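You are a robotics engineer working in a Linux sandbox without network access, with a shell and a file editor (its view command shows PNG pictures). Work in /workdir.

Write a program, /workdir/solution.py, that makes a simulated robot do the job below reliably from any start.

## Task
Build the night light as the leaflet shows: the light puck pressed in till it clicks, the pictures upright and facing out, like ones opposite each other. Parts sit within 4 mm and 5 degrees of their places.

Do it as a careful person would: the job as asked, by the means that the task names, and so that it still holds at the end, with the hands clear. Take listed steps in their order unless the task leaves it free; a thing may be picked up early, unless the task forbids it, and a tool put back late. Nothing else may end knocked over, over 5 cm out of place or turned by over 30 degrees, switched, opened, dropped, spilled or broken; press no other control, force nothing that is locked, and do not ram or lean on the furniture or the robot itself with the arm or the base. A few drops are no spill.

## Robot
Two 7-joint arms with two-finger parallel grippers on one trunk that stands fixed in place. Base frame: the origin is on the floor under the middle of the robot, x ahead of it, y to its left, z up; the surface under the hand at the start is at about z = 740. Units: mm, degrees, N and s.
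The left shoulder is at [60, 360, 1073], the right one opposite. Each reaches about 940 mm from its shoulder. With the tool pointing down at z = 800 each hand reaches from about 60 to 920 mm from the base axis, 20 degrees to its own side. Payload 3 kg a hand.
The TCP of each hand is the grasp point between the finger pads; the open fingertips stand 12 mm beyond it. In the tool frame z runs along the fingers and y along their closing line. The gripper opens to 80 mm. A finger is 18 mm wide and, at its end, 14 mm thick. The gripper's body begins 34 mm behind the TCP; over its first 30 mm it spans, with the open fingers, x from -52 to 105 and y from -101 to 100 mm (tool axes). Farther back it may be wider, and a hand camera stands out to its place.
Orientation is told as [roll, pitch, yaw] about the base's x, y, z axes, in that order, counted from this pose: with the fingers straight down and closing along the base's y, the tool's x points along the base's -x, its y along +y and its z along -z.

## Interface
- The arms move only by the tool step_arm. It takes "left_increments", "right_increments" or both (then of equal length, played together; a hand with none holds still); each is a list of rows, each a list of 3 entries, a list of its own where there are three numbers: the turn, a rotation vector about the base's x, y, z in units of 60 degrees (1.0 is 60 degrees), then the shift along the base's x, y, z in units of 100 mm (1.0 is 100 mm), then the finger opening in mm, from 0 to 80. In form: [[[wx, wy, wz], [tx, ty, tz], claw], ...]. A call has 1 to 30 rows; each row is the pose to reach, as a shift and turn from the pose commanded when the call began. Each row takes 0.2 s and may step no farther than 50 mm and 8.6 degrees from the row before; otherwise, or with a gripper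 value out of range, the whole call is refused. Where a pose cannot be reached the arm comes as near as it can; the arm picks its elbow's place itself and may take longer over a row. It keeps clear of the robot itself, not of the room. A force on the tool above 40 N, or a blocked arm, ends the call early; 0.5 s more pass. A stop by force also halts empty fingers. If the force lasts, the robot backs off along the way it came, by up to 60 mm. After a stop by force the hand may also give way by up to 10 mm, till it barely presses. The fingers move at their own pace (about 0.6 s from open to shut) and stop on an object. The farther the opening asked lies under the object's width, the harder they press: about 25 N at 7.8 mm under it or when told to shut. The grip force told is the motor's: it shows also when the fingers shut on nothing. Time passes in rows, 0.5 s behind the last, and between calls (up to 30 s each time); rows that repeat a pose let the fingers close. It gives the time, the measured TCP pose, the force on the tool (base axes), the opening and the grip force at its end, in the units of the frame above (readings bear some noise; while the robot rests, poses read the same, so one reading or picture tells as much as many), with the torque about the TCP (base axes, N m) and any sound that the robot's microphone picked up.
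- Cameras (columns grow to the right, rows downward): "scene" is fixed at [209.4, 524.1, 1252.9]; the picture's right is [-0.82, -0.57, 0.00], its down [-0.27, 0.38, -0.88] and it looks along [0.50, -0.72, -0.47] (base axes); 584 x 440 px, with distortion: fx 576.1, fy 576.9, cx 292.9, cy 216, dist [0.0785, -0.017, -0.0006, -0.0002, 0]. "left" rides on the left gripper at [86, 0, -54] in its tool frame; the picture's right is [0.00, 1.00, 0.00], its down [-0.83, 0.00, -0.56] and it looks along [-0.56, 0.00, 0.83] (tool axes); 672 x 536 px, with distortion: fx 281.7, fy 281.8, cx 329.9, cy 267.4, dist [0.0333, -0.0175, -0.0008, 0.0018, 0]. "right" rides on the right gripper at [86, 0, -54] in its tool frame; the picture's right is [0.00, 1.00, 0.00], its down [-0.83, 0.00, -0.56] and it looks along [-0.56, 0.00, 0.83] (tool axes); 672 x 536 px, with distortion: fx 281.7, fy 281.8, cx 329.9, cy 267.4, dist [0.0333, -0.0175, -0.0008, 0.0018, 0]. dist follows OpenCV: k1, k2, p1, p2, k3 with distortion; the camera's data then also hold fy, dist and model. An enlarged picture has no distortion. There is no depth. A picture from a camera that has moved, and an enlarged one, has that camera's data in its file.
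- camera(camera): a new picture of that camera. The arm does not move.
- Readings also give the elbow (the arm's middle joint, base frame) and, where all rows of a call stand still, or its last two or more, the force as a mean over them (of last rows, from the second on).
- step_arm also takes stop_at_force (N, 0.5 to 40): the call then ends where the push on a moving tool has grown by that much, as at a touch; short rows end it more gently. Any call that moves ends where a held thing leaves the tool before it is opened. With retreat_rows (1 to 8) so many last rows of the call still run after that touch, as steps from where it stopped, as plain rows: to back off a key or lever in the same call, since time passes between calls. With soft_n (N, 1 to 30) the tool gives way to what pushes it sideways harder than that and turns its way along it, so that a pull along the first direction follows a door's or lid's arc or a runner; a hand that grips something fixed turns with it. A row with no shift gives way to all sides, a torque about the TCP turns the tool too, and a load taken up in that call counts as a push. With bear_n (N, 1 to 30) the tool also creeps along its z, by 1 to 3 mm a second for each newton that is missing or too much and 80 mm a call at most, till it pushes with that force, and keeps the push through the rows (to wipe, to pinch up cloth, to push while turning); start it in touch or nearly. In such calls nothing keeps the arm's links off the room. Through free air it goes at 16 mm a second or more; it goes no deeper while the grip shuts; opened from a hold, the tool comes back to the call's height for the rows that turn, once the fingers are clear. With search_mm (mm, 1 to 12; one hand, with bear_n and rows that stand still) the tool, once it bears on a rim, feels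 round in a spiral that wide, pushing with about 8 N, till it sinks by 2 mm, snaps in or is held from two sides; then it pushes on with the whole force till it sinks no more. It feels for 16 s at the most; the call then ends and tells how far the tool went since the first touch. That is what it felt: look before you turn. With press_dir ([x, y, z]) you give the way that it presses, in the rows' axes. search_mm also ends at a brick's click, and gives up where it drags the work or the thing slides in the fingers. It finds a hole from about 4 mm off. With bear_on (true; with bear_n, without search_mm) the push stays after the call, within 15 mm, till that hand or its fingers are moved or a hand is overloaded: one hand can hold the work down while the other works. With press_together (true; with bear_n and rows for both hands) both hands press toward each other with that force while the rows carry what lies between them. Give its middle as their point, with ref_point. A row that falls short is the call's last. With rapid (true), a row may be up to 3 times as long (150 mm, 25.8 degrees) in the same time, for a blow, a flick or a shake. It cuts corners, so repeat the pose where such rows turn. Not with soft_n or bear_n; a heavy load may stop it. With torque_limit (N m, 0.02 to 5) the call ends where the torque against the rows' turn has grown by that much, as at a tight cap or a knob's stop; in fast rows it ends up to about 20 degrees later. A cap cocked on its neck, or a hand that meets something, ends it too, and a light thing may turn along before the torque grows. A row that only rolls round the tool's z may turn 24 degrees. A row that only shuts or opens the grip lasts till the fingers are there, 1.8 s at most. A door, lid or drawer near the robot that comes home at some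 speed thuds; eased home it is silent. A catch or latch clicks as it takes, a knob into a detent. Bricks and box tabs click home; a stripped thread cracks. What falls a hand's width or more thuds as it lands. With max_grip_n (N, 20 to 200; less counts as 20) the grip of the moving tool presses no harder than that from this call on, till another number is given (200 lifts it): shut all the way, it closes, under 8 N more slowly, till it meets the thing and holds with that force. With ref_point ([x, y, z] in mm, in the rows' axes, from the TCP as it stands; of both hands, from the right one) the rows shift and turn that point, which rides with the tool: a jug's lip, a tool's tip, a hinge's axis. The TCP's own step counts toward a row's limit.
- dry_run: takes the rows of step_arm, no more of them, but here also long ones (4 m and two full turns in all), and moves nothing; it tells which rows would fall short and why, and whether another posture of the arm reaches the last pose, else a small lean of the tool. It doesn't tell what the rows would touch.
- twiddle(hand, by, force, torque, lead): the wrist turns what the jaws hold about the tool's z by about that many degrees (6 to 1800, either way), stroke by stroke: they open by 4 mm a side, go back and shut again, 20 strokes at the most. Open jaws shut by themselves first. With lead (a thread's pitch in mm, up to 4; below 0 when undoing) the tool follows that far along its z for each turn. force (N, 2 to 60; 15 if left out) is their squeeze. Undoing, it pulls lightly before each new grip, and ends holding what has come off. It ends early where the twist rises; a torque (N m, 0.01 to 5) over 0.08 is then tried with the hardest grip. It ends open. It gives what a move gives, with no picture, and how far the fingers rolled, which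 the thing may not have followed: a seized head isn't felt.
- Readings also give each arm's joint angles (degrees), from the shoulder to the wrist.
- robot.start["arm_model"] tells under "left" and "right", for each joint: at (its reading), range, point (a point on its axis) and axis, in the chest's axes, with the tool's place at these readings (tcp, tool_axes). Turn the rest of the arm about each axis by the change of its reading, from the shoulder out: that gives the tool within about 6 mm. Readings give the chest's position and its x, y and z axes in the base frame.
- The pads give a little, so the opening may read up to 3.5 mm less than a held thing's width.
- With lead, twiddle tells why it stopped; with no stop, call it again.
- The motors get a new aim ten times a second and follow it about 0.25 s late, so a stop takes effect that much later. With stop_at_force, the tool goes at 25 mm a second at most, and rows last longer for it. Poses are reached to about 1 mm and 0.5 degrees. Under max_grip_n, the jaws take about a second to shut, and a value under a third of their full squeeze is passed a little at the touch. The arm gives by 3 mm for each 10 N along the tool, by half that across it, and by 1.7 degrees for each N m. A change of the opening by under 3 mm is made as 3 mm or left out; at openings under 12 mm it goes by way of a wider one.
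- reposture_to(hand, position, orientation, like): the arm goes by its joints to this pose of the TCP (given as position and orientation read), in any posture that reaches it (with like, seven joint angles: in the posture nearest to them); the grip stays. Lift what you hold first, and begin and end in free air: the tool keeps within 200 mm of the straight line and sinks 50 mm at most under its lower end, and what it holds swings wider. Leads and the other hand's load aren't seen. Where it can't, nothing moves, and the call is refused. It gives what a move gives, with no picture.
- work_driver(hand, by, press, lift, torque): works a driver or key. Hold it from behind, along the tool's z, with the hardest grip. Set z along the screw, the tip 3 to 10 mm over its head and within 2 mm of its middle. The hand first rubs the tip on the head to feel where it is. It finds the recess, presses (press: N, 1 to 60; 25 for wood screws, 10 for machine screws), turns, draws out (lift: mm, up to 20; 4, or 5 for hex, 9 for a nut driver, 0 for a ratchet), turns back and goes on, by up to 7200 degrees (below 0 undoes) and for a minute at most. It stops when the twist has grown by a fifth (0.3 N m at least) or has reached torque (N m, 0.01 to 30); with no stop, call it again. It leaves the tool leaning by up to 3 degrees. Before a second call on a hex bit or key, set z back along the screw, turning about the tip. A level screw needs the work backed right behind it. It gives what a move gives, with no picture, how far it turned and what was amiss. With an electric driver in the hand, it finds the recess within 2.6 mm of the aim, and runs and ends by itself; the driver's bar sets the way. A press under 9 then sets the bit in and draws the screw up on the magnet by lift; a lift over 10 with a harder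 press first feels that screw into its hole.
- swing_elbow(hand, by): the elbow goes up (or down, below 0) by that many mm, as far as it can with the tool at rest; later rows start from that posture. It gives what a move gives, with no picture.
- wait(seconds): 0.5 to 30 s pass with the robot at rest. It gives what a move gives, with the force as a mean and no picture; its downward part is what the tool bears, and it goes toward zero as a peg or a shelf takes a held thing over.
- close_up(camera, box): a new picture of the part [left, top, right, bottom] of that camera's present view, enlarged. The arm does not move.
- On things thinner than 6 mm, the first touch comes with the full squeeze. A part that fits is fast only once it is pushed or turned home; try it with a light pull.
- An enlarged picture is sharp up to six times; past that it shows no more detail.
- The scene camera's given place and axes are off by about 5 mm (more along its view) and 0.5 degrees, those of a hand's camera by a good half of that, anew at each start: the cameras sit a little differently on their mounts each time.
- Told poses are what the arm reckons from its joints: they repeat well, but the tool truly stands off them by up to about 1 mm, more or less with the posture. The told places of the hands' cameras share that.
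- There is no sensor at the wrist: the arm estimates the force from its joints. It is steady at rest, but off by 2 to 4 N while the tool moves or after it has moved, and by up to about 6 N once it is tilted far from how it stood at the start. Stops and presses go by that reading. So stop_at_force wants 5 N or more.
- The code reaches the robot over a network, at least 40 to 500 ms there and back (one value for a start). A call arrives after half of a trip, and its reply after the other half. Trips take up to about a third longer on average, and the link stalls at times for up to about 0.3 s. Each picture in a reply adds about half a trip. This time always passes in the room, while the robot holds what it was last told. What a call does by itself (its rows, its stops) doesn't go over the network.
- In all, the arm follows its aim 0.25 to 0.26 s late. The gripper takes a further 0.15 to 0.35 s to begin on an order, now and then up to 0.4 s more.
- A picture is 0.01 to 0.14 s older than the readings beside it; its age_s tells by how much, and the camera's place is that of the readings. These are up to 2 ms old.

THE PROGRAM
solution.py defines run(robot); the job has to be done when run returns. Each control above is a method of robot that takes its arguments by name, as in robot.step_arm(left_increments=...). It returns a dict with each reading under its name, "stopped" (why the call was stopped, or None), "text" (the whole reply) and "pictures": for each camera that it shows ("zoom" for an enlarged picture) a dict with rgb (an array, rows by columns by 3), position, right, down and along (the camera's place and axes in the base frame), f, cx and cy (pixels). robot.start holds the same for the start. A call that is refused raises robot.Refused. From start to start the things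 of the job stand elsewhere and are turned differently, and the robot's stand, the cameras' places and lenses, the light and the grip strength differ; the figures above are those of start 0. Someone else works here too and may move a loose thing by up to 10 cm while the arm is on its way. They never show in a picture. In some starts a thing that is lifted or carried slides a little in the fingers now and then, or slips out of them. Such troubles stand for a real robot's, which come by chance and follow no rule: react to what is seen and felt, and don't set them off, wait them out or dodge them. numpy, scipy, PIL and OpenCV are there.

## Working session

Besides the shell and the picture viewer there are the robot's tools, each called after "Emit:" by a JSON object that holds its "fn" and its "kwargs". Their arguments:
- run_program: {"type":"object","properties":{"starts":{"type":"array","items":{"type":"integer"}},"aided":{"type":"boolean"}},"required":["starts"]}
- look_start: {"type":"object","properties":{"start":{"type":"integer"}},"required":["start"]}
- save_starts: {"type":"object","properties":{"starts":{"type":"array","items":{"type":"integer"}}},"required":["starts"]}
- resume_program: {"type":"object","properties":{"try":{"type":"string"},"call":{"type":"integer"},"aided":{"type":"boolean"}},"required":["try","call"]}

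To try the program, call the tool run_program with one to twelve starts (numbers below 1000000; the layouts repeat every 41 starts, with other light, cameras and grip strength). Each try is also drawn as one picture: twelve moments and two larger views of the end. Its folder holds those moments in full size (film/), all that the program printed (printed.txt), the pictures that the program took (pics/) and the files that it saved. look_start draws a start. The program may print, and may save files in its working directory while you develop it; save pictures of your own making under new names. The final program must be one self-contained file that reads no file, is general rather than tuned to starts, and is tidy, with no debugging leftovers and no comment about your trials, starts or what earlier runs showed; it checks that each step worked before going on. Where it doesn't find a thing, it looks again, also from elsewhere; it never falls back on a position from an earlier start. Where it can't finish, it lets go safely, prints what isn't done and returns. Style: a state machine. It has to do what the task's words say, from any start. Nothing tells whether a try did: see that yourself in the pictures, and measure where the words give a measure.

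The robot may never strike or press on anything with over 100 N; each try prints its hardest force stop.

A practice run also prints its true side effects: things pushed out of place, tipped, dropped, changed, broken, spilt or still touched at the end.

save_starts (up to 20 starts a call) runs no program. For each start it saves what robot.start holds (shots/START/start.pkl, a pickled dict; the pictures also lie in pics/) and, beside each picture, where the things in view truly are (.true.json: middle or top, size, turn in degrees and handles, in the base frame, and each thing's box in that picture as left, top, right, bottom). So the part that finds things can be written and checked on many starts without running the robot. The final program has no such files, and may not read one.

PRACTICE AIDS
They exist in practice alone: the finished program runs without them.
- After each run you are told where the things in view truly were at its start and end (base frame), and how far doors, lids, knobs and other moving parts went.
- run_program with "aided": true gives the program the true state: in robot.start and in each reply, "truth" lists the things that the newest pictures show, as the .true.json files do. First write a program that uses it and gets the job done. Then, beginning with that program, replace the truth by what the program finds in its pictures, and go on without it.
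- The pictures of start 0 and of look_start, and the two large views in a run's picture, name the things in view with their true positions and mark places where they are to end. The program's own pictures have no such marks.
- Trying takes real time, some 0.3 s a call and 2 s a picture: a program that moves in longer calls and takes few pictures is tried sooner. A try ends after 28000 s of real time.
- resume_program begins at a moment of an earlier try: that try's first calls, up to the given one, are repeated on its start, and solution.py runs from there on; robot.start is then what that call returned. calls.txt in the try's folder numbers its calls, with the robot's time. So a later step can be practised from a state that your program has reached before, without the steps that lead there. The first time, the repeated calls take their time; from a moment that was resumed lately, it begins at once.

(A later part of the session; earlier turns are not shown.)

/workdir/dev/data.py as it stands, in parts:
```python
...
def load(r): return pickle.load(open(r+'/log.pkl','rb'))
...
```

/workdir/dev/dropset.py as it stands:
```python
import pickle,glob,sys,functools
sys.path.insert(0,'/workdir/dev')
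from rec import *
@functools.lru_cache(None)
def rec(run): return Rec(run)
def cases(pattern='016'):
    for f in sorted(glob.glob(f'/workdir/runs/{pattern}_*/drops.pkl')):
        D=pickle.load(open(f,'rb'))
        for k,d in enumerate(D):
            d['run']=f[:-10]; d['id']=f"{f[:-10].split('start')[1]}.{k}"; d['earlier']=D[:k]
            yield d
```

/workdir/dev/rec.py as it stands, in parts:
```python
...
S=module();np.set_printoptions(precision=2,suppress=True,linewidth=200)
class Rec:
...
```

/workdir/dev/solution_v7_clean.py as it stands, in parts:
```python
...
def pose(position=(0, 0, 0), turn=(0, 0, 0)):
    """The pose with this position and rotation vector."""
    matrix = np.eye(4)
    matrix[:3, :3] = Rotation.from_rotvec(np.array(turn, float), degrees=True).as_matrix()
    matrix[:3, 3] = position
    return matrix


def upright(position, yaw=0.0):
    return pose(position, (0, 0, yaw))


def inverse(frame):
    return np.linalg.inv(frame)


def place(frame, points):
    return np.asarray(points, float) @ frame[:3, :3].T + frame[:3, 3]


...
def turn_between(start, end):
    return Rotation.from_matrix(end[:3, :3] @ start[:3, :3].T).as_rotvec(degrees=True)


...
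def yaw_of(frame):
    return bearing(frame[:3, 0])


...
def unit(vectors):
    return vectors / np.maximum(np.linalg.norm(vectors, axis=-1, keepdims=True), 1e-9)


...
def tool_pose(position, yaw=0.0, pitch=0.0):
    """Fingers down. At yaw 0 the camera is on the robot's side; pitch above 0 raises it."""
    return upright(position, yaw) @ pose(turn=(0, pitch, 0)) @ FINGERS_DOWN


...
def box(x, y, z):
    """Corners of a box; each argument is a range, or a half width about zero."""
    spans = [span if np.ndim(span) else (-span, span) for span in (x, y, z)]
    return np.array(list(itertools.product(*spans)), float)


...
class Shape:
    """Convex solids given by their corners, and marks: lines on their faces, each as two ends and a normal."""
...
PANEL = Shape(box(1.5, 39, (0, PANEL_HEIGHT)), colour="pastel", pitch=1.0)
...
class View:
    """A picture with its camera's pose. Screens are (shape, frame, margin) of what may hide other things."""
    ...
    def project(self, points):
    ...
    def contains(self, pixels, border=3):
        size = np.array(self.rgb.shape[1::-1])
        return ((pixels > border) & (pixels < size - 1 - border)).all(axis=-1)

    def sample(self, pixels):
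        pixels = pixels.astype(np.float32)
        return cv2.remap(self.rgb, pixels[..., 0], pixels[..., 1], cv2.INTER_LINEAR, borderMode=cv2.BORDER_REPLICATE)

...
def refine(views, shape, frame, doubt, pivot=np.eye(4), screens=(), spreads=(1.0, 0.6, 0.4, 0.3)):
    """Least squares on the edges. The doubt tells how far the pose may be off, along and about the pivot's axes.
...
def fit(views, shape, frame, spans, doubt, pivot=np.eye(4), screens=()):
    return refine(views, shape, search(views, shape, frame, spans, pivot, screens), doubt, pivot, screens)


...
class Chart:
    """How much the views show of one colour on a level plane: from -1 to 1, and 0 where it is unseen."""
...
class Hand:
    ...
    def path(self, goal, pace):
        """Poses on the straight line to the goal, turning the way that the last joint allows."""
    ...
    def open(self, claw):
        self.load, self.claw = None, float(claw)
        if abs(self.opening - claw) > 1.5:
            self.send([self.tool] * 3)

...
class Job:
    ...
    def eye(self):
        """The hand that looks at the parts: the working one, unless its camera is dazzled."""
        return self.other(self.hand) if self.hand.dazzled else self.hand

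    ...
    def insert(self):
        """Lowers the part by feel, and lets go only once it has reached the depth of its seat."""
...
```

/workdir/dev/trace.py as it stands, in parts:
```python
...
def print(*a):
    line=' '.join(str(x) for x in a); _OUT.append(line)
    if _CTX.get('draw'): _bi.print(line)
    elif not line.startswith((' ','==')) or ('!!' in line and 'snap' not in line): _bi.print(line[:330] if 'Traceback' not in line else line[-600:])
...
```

View /tmp/m.png

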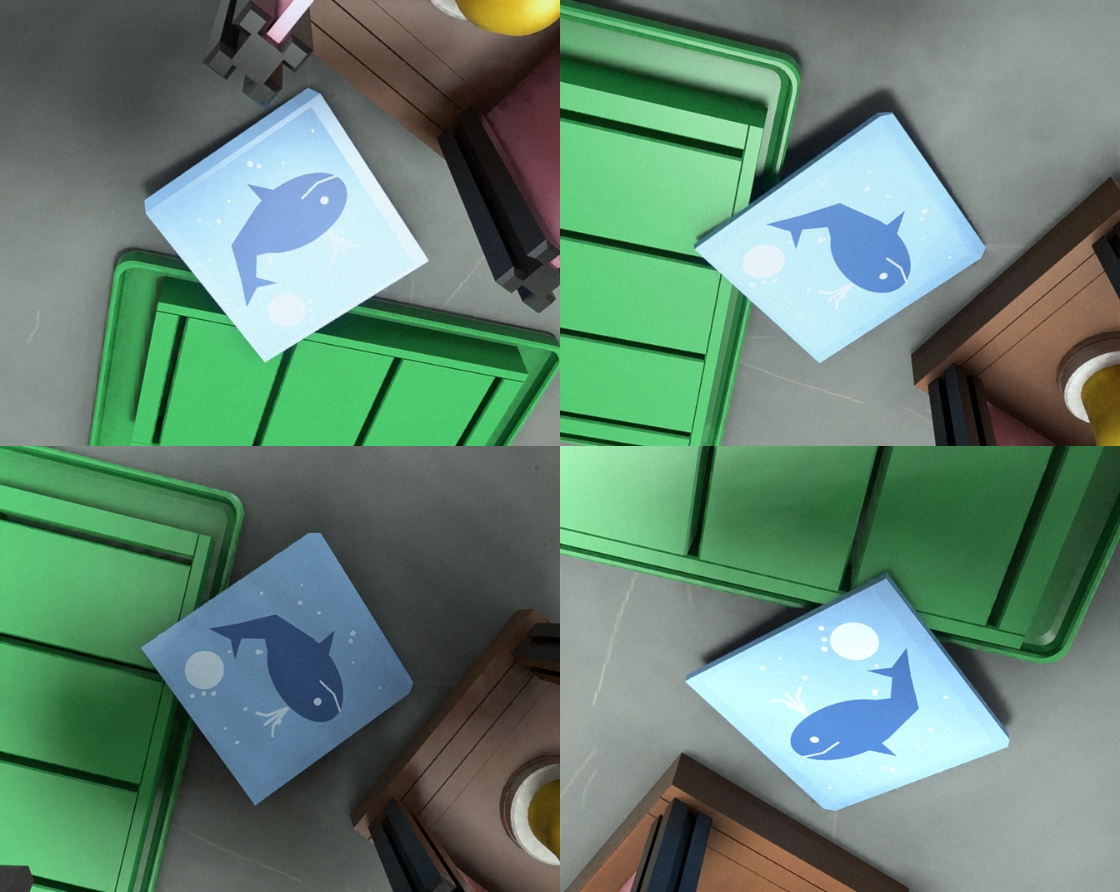

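```bash
cd /workdir && cat runs/053_start7078/pics/424_zoom.json; echo; cat > /tmp/rect.py <<'EOF'
import sys,json; sys.path.insert(0,'/workdir/dev')
from rec import *
def view(n):
    d=json.load(open(f'/workdir/runs/053_start7078/pics/{n}_zoom.json')); d=d.get('camera',d) if isinstance(d.get('camera'),dict) else d
    d['rgb']=cv2.imread(f'/workdir/runs/053_start7078/pics/{n}_zoom.png')[...,::-1].copy()
    F=np.eye(4); F[:3,:3]=np.column_stack([d['right'],d['down'],d['along']]); F[:3,3]=d['position']
    return S.View(d,F,130.)
out=[]
for n in (420,424):
    v=view(n)
    best=[]
    for yaw in range(0,360,30):
      for tilt in (70,80):
        f=S.pose((636,-189,754))@S.upright((0,0,0),yaw)@S.pose(turn=(0,tilt,0))@S.pose(-S.PANEL.middle)
        f,s=S.refine([v],S.PANEL,f,(9,9,9,20,20,20),S.pose(S.PANEL.middle),(),(8,6,4,3,2,1.4,1,.7,.5,.4))
        best.append((s,f))
    s,f=max(best,key=lambda b:b[0]); print(n,s,S.place(f,S.PANEL.middle),f[:3,:3].round(2))
    side=1.5*np.sign(S.place(S.inverse(f),v.frame[:3,3])[0])
    y,z=np.meshgrid(np.arange(-45,45,1/7),np.arange(-6,89,1/7))
    im=np.clip(v.sample(v.project(S.place(f,np.stack([0*y+side,y,z],-1))))*130,0,255).astype(np.uint8)
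    for yy in (-39,39):
        for zz in (0,83): cv2.drawMarker(im,(int((yy+45)*7),int((zz+6)*7)),(255,0,0),cv2.MARKER_CROSS,8)
    out.append(im)
cv2.imwrite('/tmp/m.png',np.hstack(out)[...,::-1])
EOF
python3 /tmp/rect.py
```

```text
{"position": [614.9, -192.8, 1029.0], "right": [-0.3377, 0.9412, -0.0007], "down": [0.9389, 0.3369, 0.0715], "along": [0.0676, 0.0235, -0.9974], "f": 826.2, "cx": 342.1, "cy": 269.6, "age_s": 0.11}
420 0.9742287450852011 [ 636.95 -185.6   754.6 ] [[ 0.02  0.59  0.81]
 [-0.23  0.79 -0.57]
 [-0.97 -0.18  0.15]]
424 0.9783351464961557 [ 632.86 -186.84  754.4 ] [[ 0.05 -0.59 -0.8 ]
 [-0.22 -0.79  0.57]
 [-0.98  0.15 -0.17]]
```

View /tmp/m.png

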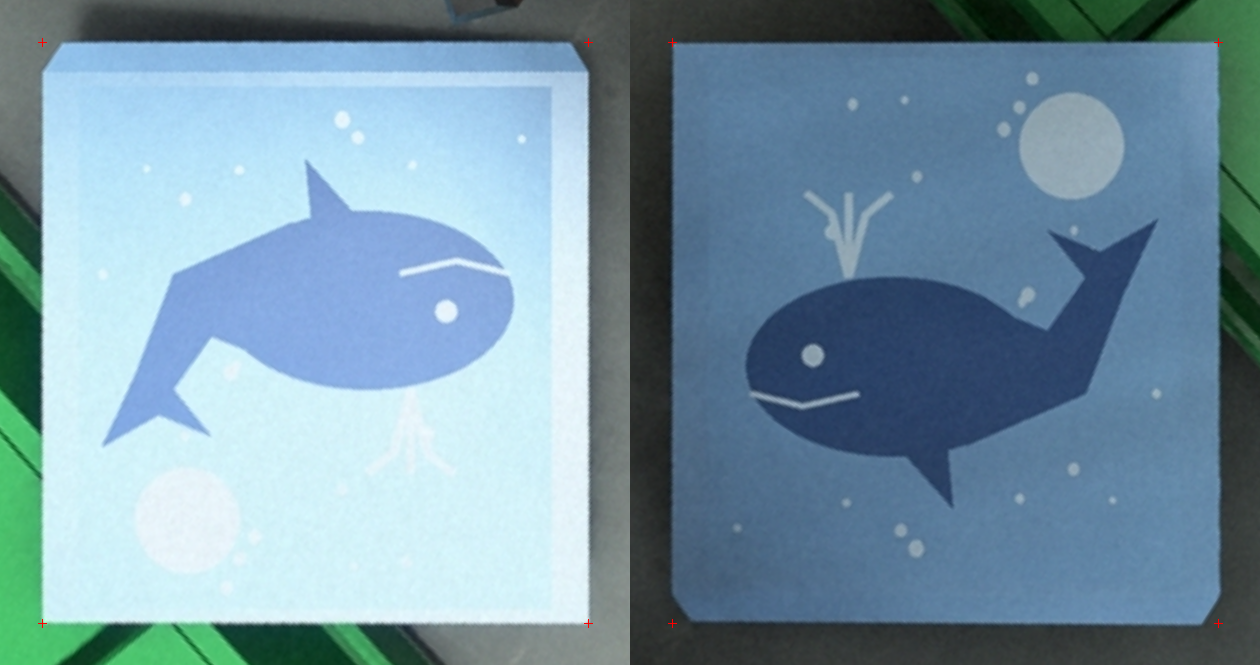

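```bash
cd /workdir && cat > /tmp/rect2.py <<'EOF'
import sys,json; sys.path.insert(0,'/workdir/dev')
from rec import *
def view(n):
    d=json.load(open(f'/workdir/runs/053_start7078/pics/{n}.json'))
    d['rgb']=cv2.imread(f'/workdir/runs/053_start7078/pics/{n}.png')[...,::-1].copy()
    F=np.eye(4); F[:3,:3]=np.column_stack([d['right'],d['down'],d['along']]); F[:3,3]=d['position']
    return S.View(d,F,130.)
R=S.Shape(S.box(80,(19,113),(0,22)),pitch=1.0)
out=[]
for n in ('422_zoom','426_zoom'):
    v=view(n)
    f,s=S.fit([v],R,S.upright((689,-336,740),6),(5,5,0,0,0,2),(3,3,1,0,0,2)); print(f[:3,3],S.yaw_of(f),s)
    x,y=np.meshgrid(np.arange(-105,105,1/6),np.arange(10,125,1/6))
    im=np.clip(v.sample(v.project(S.place(f,np.stack([x,y,0*x+22],-1))))*170,0,255).astype(np.uint8)
    for xx in (-80,-69,-23,23,69,80):
        for yy in (19,26,106,113): cv2.drawMarker(im,(int((xx+105)*6),int((yy-10)*6)),(255,0,0),cv2.MARKER_CROSS,8)
    out.append(im)
cv2.imwrite('/tmp/m.png',np.vstack(out)[...,::-1])
EOF
python3 /tmp/rect2.py
```

```text
[ 685.65 -340.07  739.95] 5.877494258119264 0.752846801359969
[ 694.93 -339.08  739.95] 5.842655977646904 0.8362664822181732
```

View /tmp/m.png

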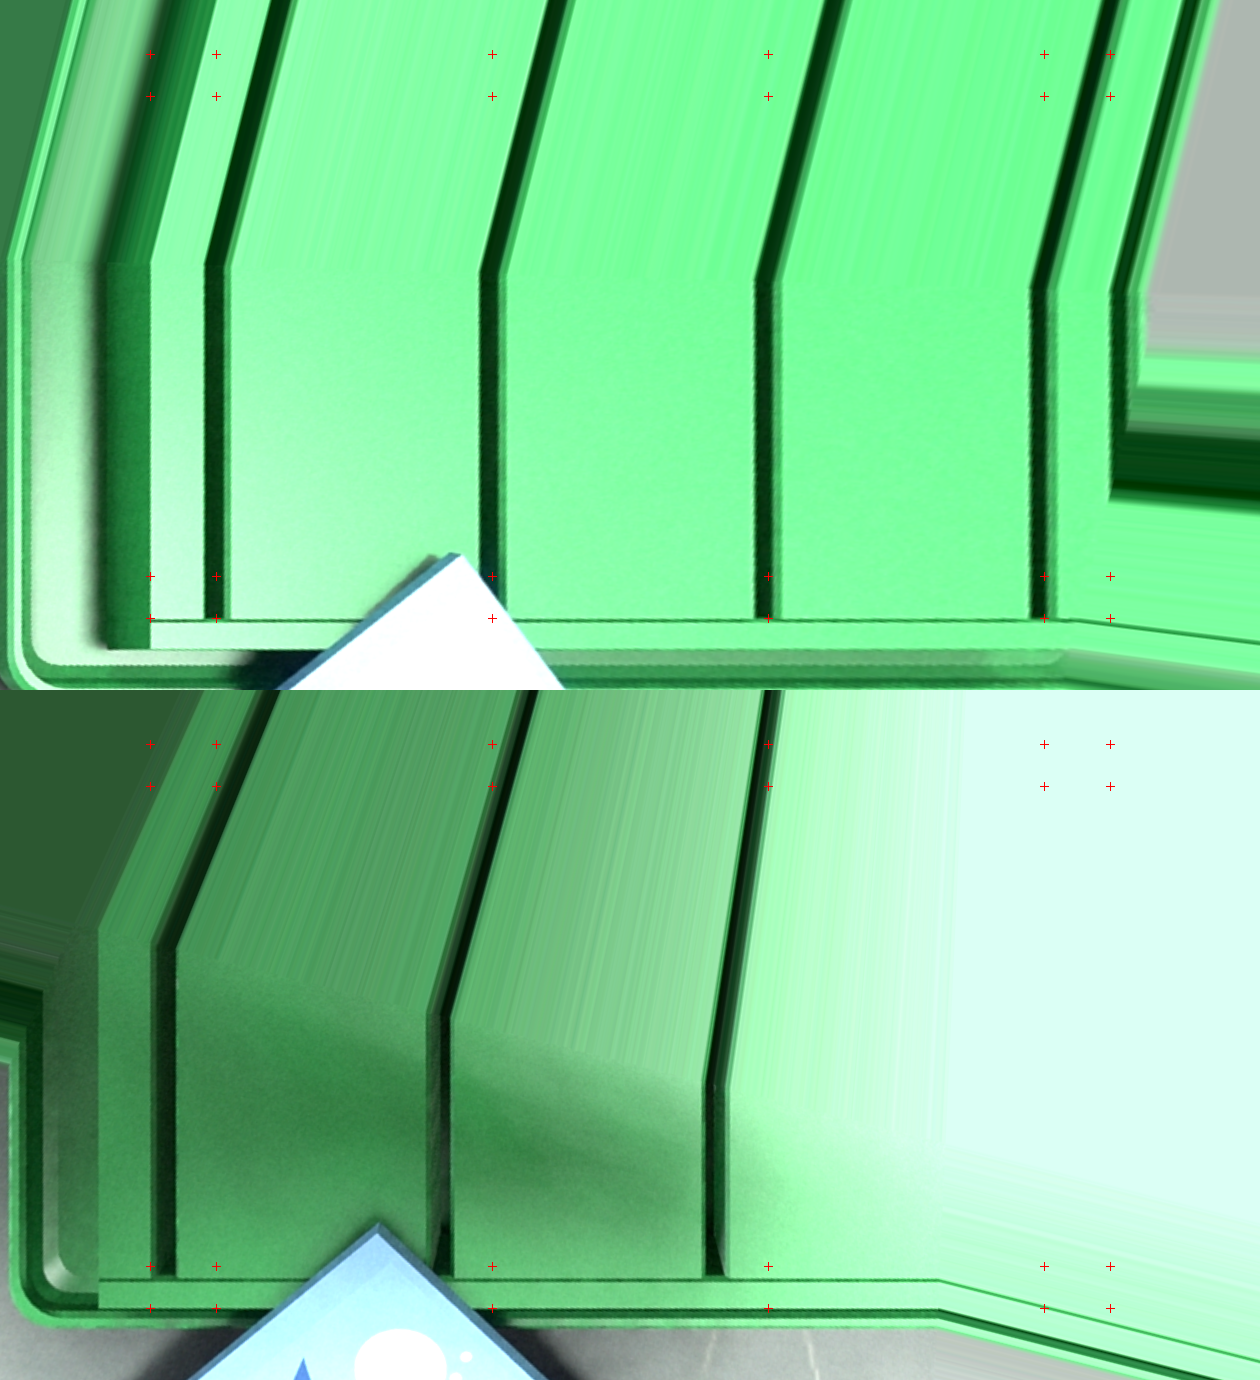

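```bash
cd /workdir && python3 - <<'EOF'
import pickle,numpy as np,glob
np.set_printoptions(precision=2,suppress=True,linewidth=200)
st=pickle.load(open(sorted(glob.glob('shots/*/start.pkl'))[0],'rb'))
m=st['arm_model']['right']
for k,v in m.items(): print(k,np.array(v))
EOF
cat dev/plan_test.py | head -30; ls shots | wc -l
```

```text
at [  9.39 -13.43   7.24 137.38   2.02  56.    15.21]
range [[-164.  164.]
 [ -99.   99.]
 [-164.  164.]
 [   6.  174.]
 [-164.  164.]
 [ -33.  179.]
 [-209.  119.]]
point [[  60.  -360.     0. ]
 [  60.  -360.     0. ]
 [ -12.4 -372.   307.4]
 [  64.4 -348.7  326.4]
 [ 415.1 -249.8  179.8]
 [ 415.1 -249.8  179.8]
 [ 499.9 -226.6   72.8]]
axis [[ 0.    0.    1.  ]
 [-0.16  0.99  0.  ]
 [-0.23 -0.04  0.97]
 [-0.28  0.96 -0.03]
 [ 0.8   0.22 -0.56]
 [-0.26  0.96 -0.  ]
 [-0.   -0.   -1.  ]]
slides [False False False False False False False]
tcp [ 499.9 -226.6  -27.2]
tool_axes [[-1. -0.  0.]
 [-0.  1. -0.]
 [-0. -0. -1.]]
"""plan_test.py N: planning on the true layouts of the saved starts, jittered."""
import sys,json,pickle,glob,time,types,numpy as np
sys.path.insert(0,'/workdir/dev')
from rec import S
rng=np.random.default_rng(int(sys.argv[2]) if len(sys.argv)>2 else 0)
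import functools
S.Hand.gets_to=lambda self,tool:True
@functools.lru_cache(None)
def layout(n):
    th={}
    for f in glob.glob(f'/workdir/shots/{n}/pics/*.true.json'):
        for x in json.load(open(f))['things']: th.setdefault(x['name'],x)
    for d in sorted(glob.glob(f'/workdir/runs/01*_start{n}/log.pkl'))[-1:]:
        for _,_,r in pickle.load(open(d,'rb'))[1][:6]:
            for x in r.get('truth') or []: th.setdefault(x['name'],x)
    return th
def job_for(n,jit):
    st=pickle.load(open(f'/workdir/shots/{n}/start.pkl','rb')); th=layout(n)
    job=S.Job(types.SimpleNamespace(start=st,Refused=Exception)); job.table_edge=400
    J=lambda: S.upright((*rng.uniform(-jit,jit,2),0),rng.uniform(-jit,jit)/3)
    U=lambda x,z,dy=0: S.upright((*x['centre'][:2],z),x['yaw']+dy)
    tb,tg=U(th['beige lamp tray'],740,90),U(th['green lamp tray'],740,90)
    job.trays[0].frame,job.trays[1].frame=tb@J(),tg@J()
    b=U(th['lamp base'],740)@J()
    job.set_base(S.upright(b[:3,3],S.wrap(S.yaw_of(b),90) if not jit else rng.uniform(-45,45)))
    for p in job.parts:
        old=tb if p.tray is job.trays[0] else tg
        if p.slot is not None: p.frame=p.tray.frame@p.slot
        else:
            x=th.get({'puck':'light puck','diffuser':'yellow diffuser','roof':'lamp roof'}[p.name])
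160
```

```bash
cd /workdir && ls -d runs/*/log.pkl | wc -l && cat > /tmp/edge.py <<'EOF'
import sys,json; sys.path.insert(0,'/workdir/dev')
from rec import *
from scipy import ndimage
out=[]
runs=[f[:-8] for f in sorted(glob.glob('/workdir/runs/02[1-7]_*/log.pkl'))][::4][:12]
for run in runs:
    try: R=Rec(run)
    except Exception as e: print(run,e); continue
    ns=[i+1 for i,(n,k,r) in enumerate(R.log) if n=='camera'][2:4]
    views=[R.view(n) for n in ns]
    C=S.Chart(views,0,'grey'); e=[]
    for y0 in (-400,-300,-200,-100,0,100,200):
        t=C.values[:,np.abs(C.Y[0]-y0)<30].mean(axis=1); e.append(C.X[np.argmax(ndimage.minimum_filter1d(t,9,origin=-4)>0.8),0])
    print(run.split('/')[-1],e)
    v=views[0] if R.log[ns[0]-1][1]['camera']=='right' else views[1]
    x,y=np.meshgrid(np.arange(1000,250,-2.5),np.arange(400,-800,-2.5),indexing='ij')
    P=np.stack([x,y,0*x+740],-1); im=np.clip(v.sample(v.project(P))*120,0,255).astype(np.uint8)*v.contains(v.project(P))[...,None]
    out.append(im.astype(np.uint8))
while len(out)%3: out.append(out[0]*0)
cv2.imwrite('/tmp/m.png',np.vstack([np.hstack(out[i:i+3]) for i in range(0,len(out),3)])[...,::-1])
EOF
python3 /tmp/edge.py
```

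```text
197
021_start209 [np.float64(535.0), np.float64(535.0), np.float64(532.5), np.float64(532.5), np.float64(532.5), np.float64(532.5), np.float64(530.0)]
021_start213 [np.float64(535.0), np.float64(535.0), np.float64(532.5), np.float64(532.5), np.float64(532.5), np.float64(532.5), np.float64(532.5)]
021_start217 [np.float64(430.0), np.float64(432.5), np.float64(432.5), np.float64(432.5), np.float64(432.5), np.float64(435.0), np.float64(435.0)]
022_start246 [np.float64(432.5), np.float64(432.5), np.float64(432.5), np.float64(432.5), np.float64(435.0), np.float64(435.0), np.float64(432.5)]
023_start246 [np.float64(432.5), np.float64(432.5), np.float64(432.5), np.float64(432.5), np.float64(435.0), np.float64(435.0), np.float64(432.5)]
024_start246 [np.float64(432.5), np.float64(432.5), np.float64(432.5), np.float64(432.5), np.float64(435.0), np.float64(435.0), np.float64(432.5)]
024_start250 [np.float64(535.0), np.float64(535.0), np.float64(532.5), np.float64(532.5), np.float64(532.5), np.float64(532.5), np.float64(532.5)]
025_start254 [np.float64(532.5), np.float64(532.5), np.float64(532.5), np.float64(532.5), np.float64(532.5), np.float64(532.5), np.float64(532.5)]
026_start258 [np.float64(435.0), np.float64(435.0), np.float64(435.0), np.float64(435.0), np.float64(435.0), np.float64(435.0), np.float64(435.0)]
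026_start262 [np.float64(482.5), np.float64(485.0), np.float64(485.0), np.float64(485.0), np.float64(485.0), np.float64(485.0), np.float64(485.0)]
026_start287 [np.float64(435.0), np.float64(435.0), np.float64(435.0), np.float64(435.0), np.float64(435.0), np.float64(437.5), np.float64(435.0)]
027_start291 [np.float64(535.0), np.float64(535.0), np.float64(532.5), np.float64(532.5), np.float64(532.5), np.float64(532.5), np.float64(532.5)]
```

View /tmp/m.png

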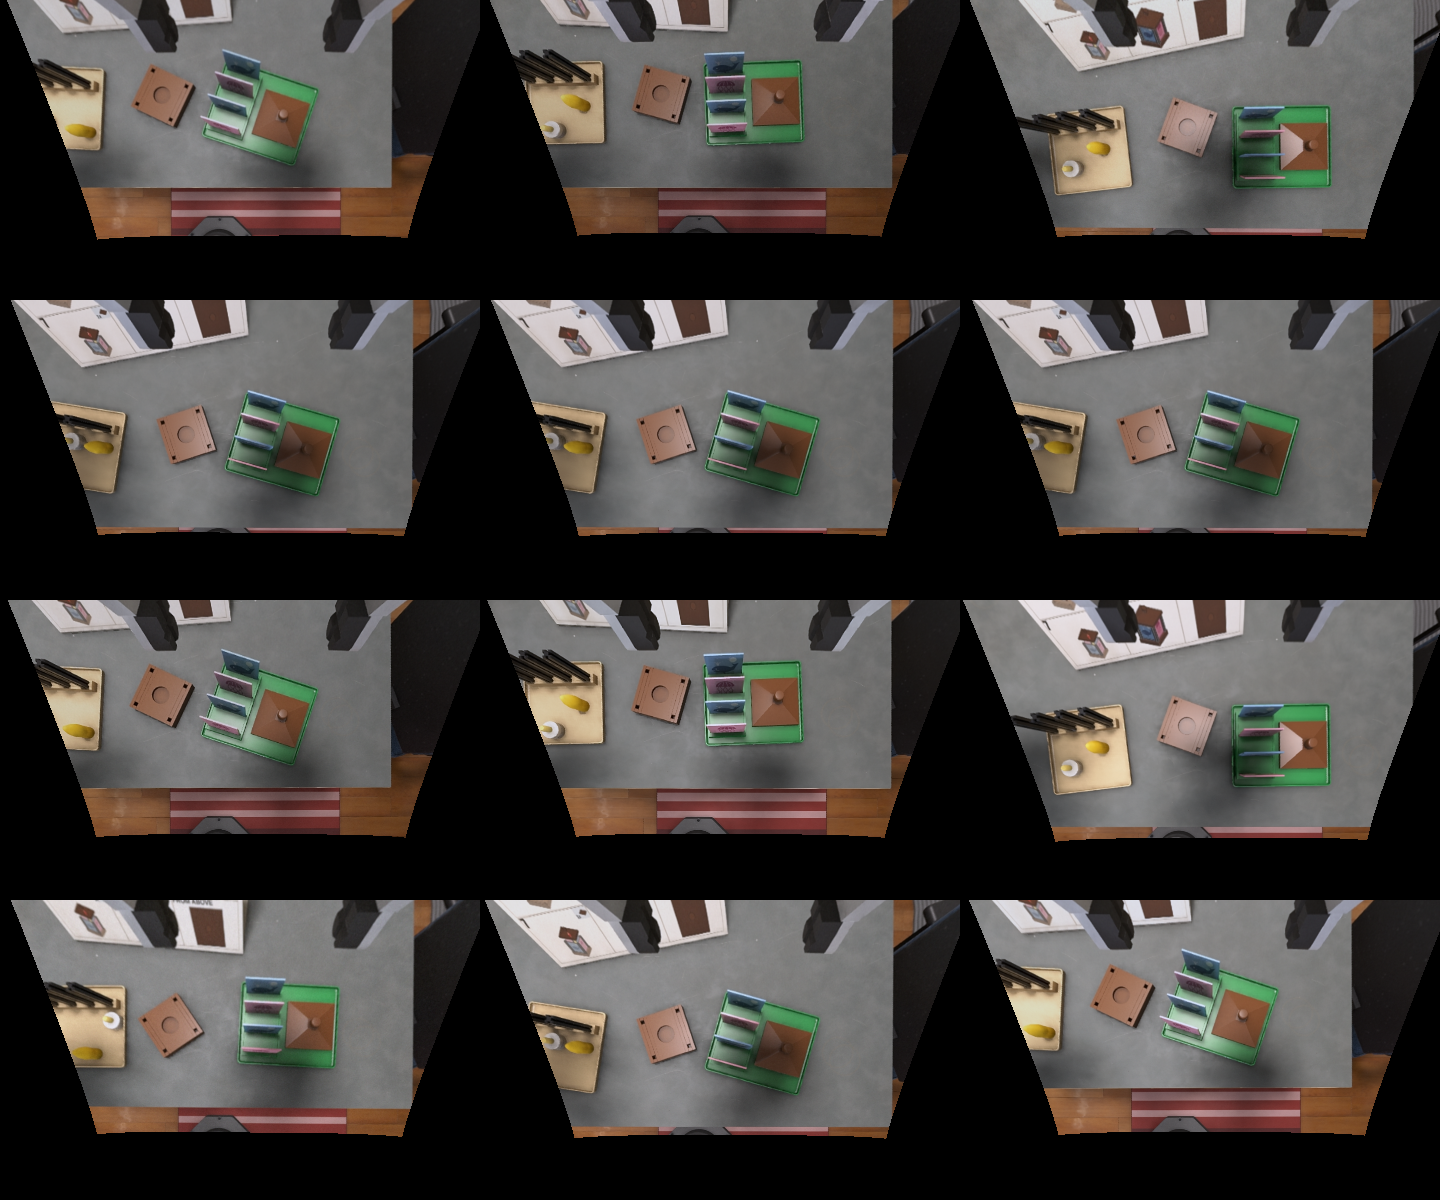

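```bash
cd /workdir && cat > dev/ik.py <<'EOF'
import sys,pickle,glob; sys.path.insert(0,'/workdir/dev')
from rec import *
from scipy.optimize import least_squares
st=pickle.load(open(sorted(glob.glob('/workdir/shots/*/start.pkl'))[0],'rb')); m={k:np.array(v,float) for k,v in st['arm_model']['right'].items()}
T0=np.eye(4); T0[:3,:3]=m['tool_axes'].T; T0[:3,3]=m['tcp']; C=S.pose((0,0,1073))
def fk(q):
    F=np.eye(4); pts=[]
    for k in range(7):
        pts.append(S.place(C@F,m['point'][k])); F=F@S.pose(m['point'][k],S.unit(m['axis'][k])*(q[k]-m['at'][k]))@S.pose(-m['point'][k])
    return C@F@T0,np.array(pts)
lo,hi=m['range'].T
def ik(T,q0,w=0.02):
    def res(q):
        F,_=fk(q); return np.r_[(F-T)[:3,3],5*S.turn_between(T,F),w*(q-q0)]
    r=least_squares(res,np.clip(q0,lo+1,hi-1),bounds=(lo,hi),max_nfev=60); return r.x,np.linalg.norm(r.fun[:6])
if __name__=='__main__':
  for edge in (430,530):
    for y in (-100,-200,-300,-500):
        for yaw in (90,270):
            P=S.pose((edge+52,y,741.5),(0,-90,0)); T=P@S.tool_pose((0,0,69),yaw)
            for s in (1,-1):
                best=None
                for q7 in (-130,60):
                    q,e=ik(T,np.array([40,60,0,125,s*120,90,q7]))
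                    if e<1 and (best is None or np.minimum(q-lo,hi-q).min()>best[0]): best=(np.minimum(q-lo,hi-q).min(),q)
                if best: _,p=fk(best[1]); print(edge,y,yaw,'cam',T[1,0].round(),best[1].round(),'margin',best[0].round(),'elbow',p[3].round(),'wrist',p[4].round())
EOF
python3 dev/ik.py
```

```text
430 -100 90 cam -1.0 [-21.  85.  40. 146. 164. 128.  40.] margin 0.0 elbow [ 378. -425. 1039.] wrist [ 206. -168.  798.]
430 -100 90 cam -1.0 [  47.   49.   11.  142. -125.  103.   94.] margin 25.0 elbow [ 249. -136. 1217.] wrist [206. -94. 829.]
430 -100 270 cam 1.0 [ -21.   85.   40.  146.  164.  128. -140.] margin 0.0 elbow [ 378. -425. 1039.] wrist [ 206. -168.  798.]
430 -100 270 cam 1.0 [  69.   49.   -6.  141. -115.   90.  -80.] margin 33.0 elbow [ 172.  -90. 1219.] wrist [206. -84. 828.]
430 -200 90 cam -1.0 [-25.  72.  29. 155. 164. 126.  52.] margin 0.0 elbow [ 370. -457. 1104.] wrist [ 206. -255.  811.]
430 -200 90 cam -1.0 [  43.   50.    6.  152. -131.  108.  103.] margin 16.0 elbow [ 271. -155. 1214.] wrist [ 206. -180.  827.]
430 -200 270 cam 1.0 [ -25.   72.   30.  155.  164.  126. -128.] margin 0.0 elbow [ 370. -458. 1104.] wrist [ 206. -255.  810.]
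430 -200 270 cam 1.0 [  72.   52.  -13.  150. -118.   91.  -67.] margin 24.0 elbow [ 171.  -83. 1205.] wrist [ 206. -166.  822.]
430 -300 90 cam -1.0 [-21.  60.  15. 160. 164. 125.  67.] margin 0.0 elbow [ 359. -454. 1164.] wrist [ 206. -334.  823.]
430 -300 90 cam -1.0 [  38.   54.   -3.  158. -140.  113.  112.] margin 7.0 elbow [ 301. -175. 1193.] wrist [ 206. -267.  823.]
430 -300 270 cam 1.0 [ -24.   60.   16.  160.  161.  124. -115.] margin 3.0 elbow [ 356. -469. 1160.] wrist [ 206. -338.  821.]
430 -300 270 cam 1.0 [  75.   61.  -20.  155. -120.   91.  -52.] margin 19.0 elbow [ 168.  -63. 1157.] wrist [ 206. -245.  811.]
430 -500 90 cam -1.0 [-19.  53. -16. 155. 147. 120.  87.] margin 17.0 elbow [ 336. -481. 1199.] wrist [ 206. -505.  829.]
430 -500 90 cam -1.0 [  69.   93.  -28.  152. -123.   97. -202.] margin 6.0 elbow [209. -84. 981.] wrist [ 206. -418.  774.]
430 -500 270 cam 1.0 [-21.  53. -15. 155. 145. 119. -95.] margin 19.0 elbow [ 331. -490. 1201.] wrist [ 206. -507.  829.]
430 -500 270 cam 1.0 [  70.   94.  -28.  152. -122.   96.  -21.] margin 5.0 elbow [202. -82. 976.] wrist [ 206. -418.  773.]
530 -100 90 cam -1.0 [-28.  83.  44. 137. 164. 111.  38.] margin 0.0 elbow [ 371. -459. 1054.] wrist [ 306. -169.  796.]
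530 -100 90 cam -1.0 [  41.   49.    4.  133. -136.   94.   90.] margin 28.0 elbow [ 276. -161. 1216.] wrist [ 306. -101.  829.]
530 -100 270 cam 1.0 [ -28.   83.   44.  137.  164.  111. -142.] margin 0.0 elbow [ 371. -458. 1053.] wrist [ 306. -169.  796.]
530 -100 270 cam 1.0 [  70.   53.  -19.  131. -123.   79.  -80.] margin 41.0 elbow [ 187.  -89. 1202.] wrist [306. -85. 828.]
530 -200 90 cam -1.0 [-32.  70.  36. 145. 164. 109.  50.] margin 0.0 elbow [ 356. -490. 1121.] wrist [ 306. -257.  809.]
530 -200 90 cam -1.0 [  38.   48.   -2.  142. -143.   98.   98.] margin 21.0 elbow [ 293. -185. 1221.] wrist [ 306. -188.  829.]
530 -200 270 cam 1.0 [ -32.   70.   36.  145.  164.  109. -130.] margin 0.0 elbow [ 356. -490. 1120.] wrist [ 306. -257.  809.]
530 -200 270 cam 1.0 [  74.   57.  -28.  139. -127.   78.  -66.] margin 35.0 elbow [ 179.  -76. 1183.] wrist [ 306. -164.  822.]
530 -300 90 cam -1.0 [-30.  57.  24. 149. 164. 107.  65.] margin 0.0 elbow [ 341. -484. 1184.] wrist [ 306. -338.  821.]
530 -300 90 cam -1.0 [  34.   50.  -11.  148. -153.  102.  105.] margin 11.0 elbow [ 313. -209. 1213.] wrist [ 306. -277.  826.]
530 -300 270 cam 1.0 [ -30.   57.   24.  149.  164.  107. -115.] margin 0.0 elbow [ 341. -484. 1184.] wrist [ 306. -338.  821.]
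530 -300 270 cam 1.0 [  78.   68.  -35.  144. -129.   78.  -50.] margin 30.0 elbow [ 173.  -59. 1129.] wrist [ 306. -243.  809.]
530 -500 90 cam -1.0 [-14.  49. -11. 145. 158. 106.  93.] margin 6.0 elbow [ 340. -446. 1217.] wrist [ 306. -496.  829.]
530 -500 90 cam -1.0 [  68.   95.  -41.  142. -133.   87. -203.] margin 4.0 elbow [227. -94. 982.] wrist [ 306. -419.  776.]
530 -500 270 cam 1.0 [-16.  49. -10. 145. 157. 106. -89.] margin 7.0 elbow [ 336. -455. 1219.] wrist [ 306. -498.  829.]
530 -500 270 cam 1.0 [  69.   97.  -41.  142. -132.   85.  -22.] margin 2.0 elbow [218. -92. 974.] wrist [ 306. -419.  775.]
```

```bash
cd /workdir && cat dev/sub.py; cat dev/find_test.py | head -60; cat dev/lie_test.py | head -40
```

```text
def sub(p,*pairs):
    s=open('/workdir/'+p).read()
    for a,b in pairs:
        assert s.count(a)==1,(p,a,s.count(a))
        s=s.replace(a,b)
    open('/workdir/'+p,'w').write(s)
import sys,time;sys.path.insert(0,'/workdir/dev')
from dropset import *
COL={'puck':'pale','diffuser':'yellow','post':'black','panel':'pale','roof':'brown'}
def scene(d,est):
    R=rec(d['run']);job=R.job
    job.base.frame=d['base']
    for t,f in zip(job.trays,d['trays']): t.frame=f
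    for p,f in zip(job.parts,d['frames']): p.frame=f
    for e in d['earlier']: job.parts[e['index']].frame=est.get((d['run'],e['index']))
    part=job.parts[d['index']]
    parts=[p for p in job.things(part) if isinstance(p,S.Part) or p is job.base and part.name=='roof']
    twins=[(t.shape,t.frame,3) for t in parts if t.shape.colour==part.shape.colour]
    return R,job,part,twins,[(t.shape,t.frame,3) for t in parts]
if __name__=='__main__':
  est={};ims=[]
  for d in cases('019'):
    if not d['true'] or not d['close'] or d['id'][:3] not in sys.argv[1:] or d['name']=='roof': continue
    R,job,part,twins,others=scene(d,est); col=COL[part.name]; T=np.array(d['true']['centre']); screens=job.screens(part)
    t0=time.process_time()
    wide=[R.view(n) for n in d['wide']]
    cl=S.Cloud(wide,d['where'][:3,3],col,twins,others); piv=S.pose(part.shape.middle); out=[]
    E=lambda f:f"{np.linalg.norm(S.place(f,part.shape.middle)-T):3.0f} t{np.degrees(np.arccos(f[2,2])):3.0f}"
    for r in (30,100,210):
        f1,s1=cl.best(part.shape,r)
        f3,s3=S.refine(wide,part.shape,f1,(5,5,5,8,8,8 if part.kind.period else 0),piv,screens,(3,2,1.4,1,1))
        if np.linalg.norm(S.place(f3,part.shape.middle)-T)<15: est[d['run'],d['index']]=f3
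        out.append(f"{E(f3)} c{s1:5.2f} e{s3:.2f}")
    print(d['id'].ljust(6),part.name[:5].ljust(5),'t',str(d['true']['tilt']).ljust(3),'|',' | '.join(out),f'| {time.process_time()-t0:.0f}s',flush=True)
  pickle.dump(est,open(f'/tmp/est{sys.argv[1]}.pkl','wb'))
"""lie_test.py KIND N: can a part that lies anyhow near its slot be gripped?"""
import sys,time,collections,numpy as np
kind,N=sys.argv[1],int(sys.argv[2]); sys.argv=sys.argv[:1]
sys.path.insert(0,'/workdir/dev')
import plan_test as P
from plan_test import S
S.Hand.gets_to=lambda self,tool:True
rng=np.random.default_rng(1)
def height(job,pts):
    h=np.full(len(pts),740.0)
    for t in (*job.trays,job.base):
        q=S.place(S.inverse(t.frame),pts)
        if t is not job.base:
            m=t.shape.corners.max(axis=0); h=np.where((abs(q[:,0])<m[0])&(abs(q[:,1])<m[1]),np.maximum(h,744),h)
        for s in t.shape.solids:
            lo,hi=s.min(axis=0),s.max(axis=0)
            h=np.where(((q[:,:2]>lo[:2])&(q[:,:2]<hi[:2])).all(axis=1),np.maximum(h,740+hi[2]),h)
    return h
res=collections.Counter()
for k in range(N):
    n=k%20; job=P.job_for(n,0)
    if job is None: continue
    dem=job.demands()
    if not S.workable(dem,job.base.frame,8):
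        job.hand=min(job.hands.values(),key=lambda each: np.linalg.norm(each.shoulder-job.base.frame[:3,3]))
        job.set_base(job.plan_slide(dem)[0])
    i={'post':2+rng.integers(4),'diffuser':1}[kind]; p=job.parts[i]
    for q in job.parts[:i]: q.fitted=True
    job.set_base(job.base.frame); job.hand=job.left; job.part=p; p.sought=True; home=p.frame[:3,3].copy()
    while True:
        c=home+np.append(rng.normal(0,45,2),0); yaw=rng.uniform(0,360); best=None
        for pitch in range(50,131,2):
            f=S.upright(c,yaw)@S.pose(turn=(0,pitch,0))@S.pose(-p.shape.middle)
            pts=S.place(f,p.shape.points[::3]); f=S.lifted(f,(height(job,pts)-pts[:,2]).max())
            z=S.place(f,p.shape.middle)[2]
            if best is None or z<best[0]: best=(z,f,pitch)
        p.frame=best[1]
        if all(S.gap_between(p.shape,p.frame,q.shape,q.frame)>0 for q in job.parts if q is not p): break
    t=time.process_time()
    try:
```

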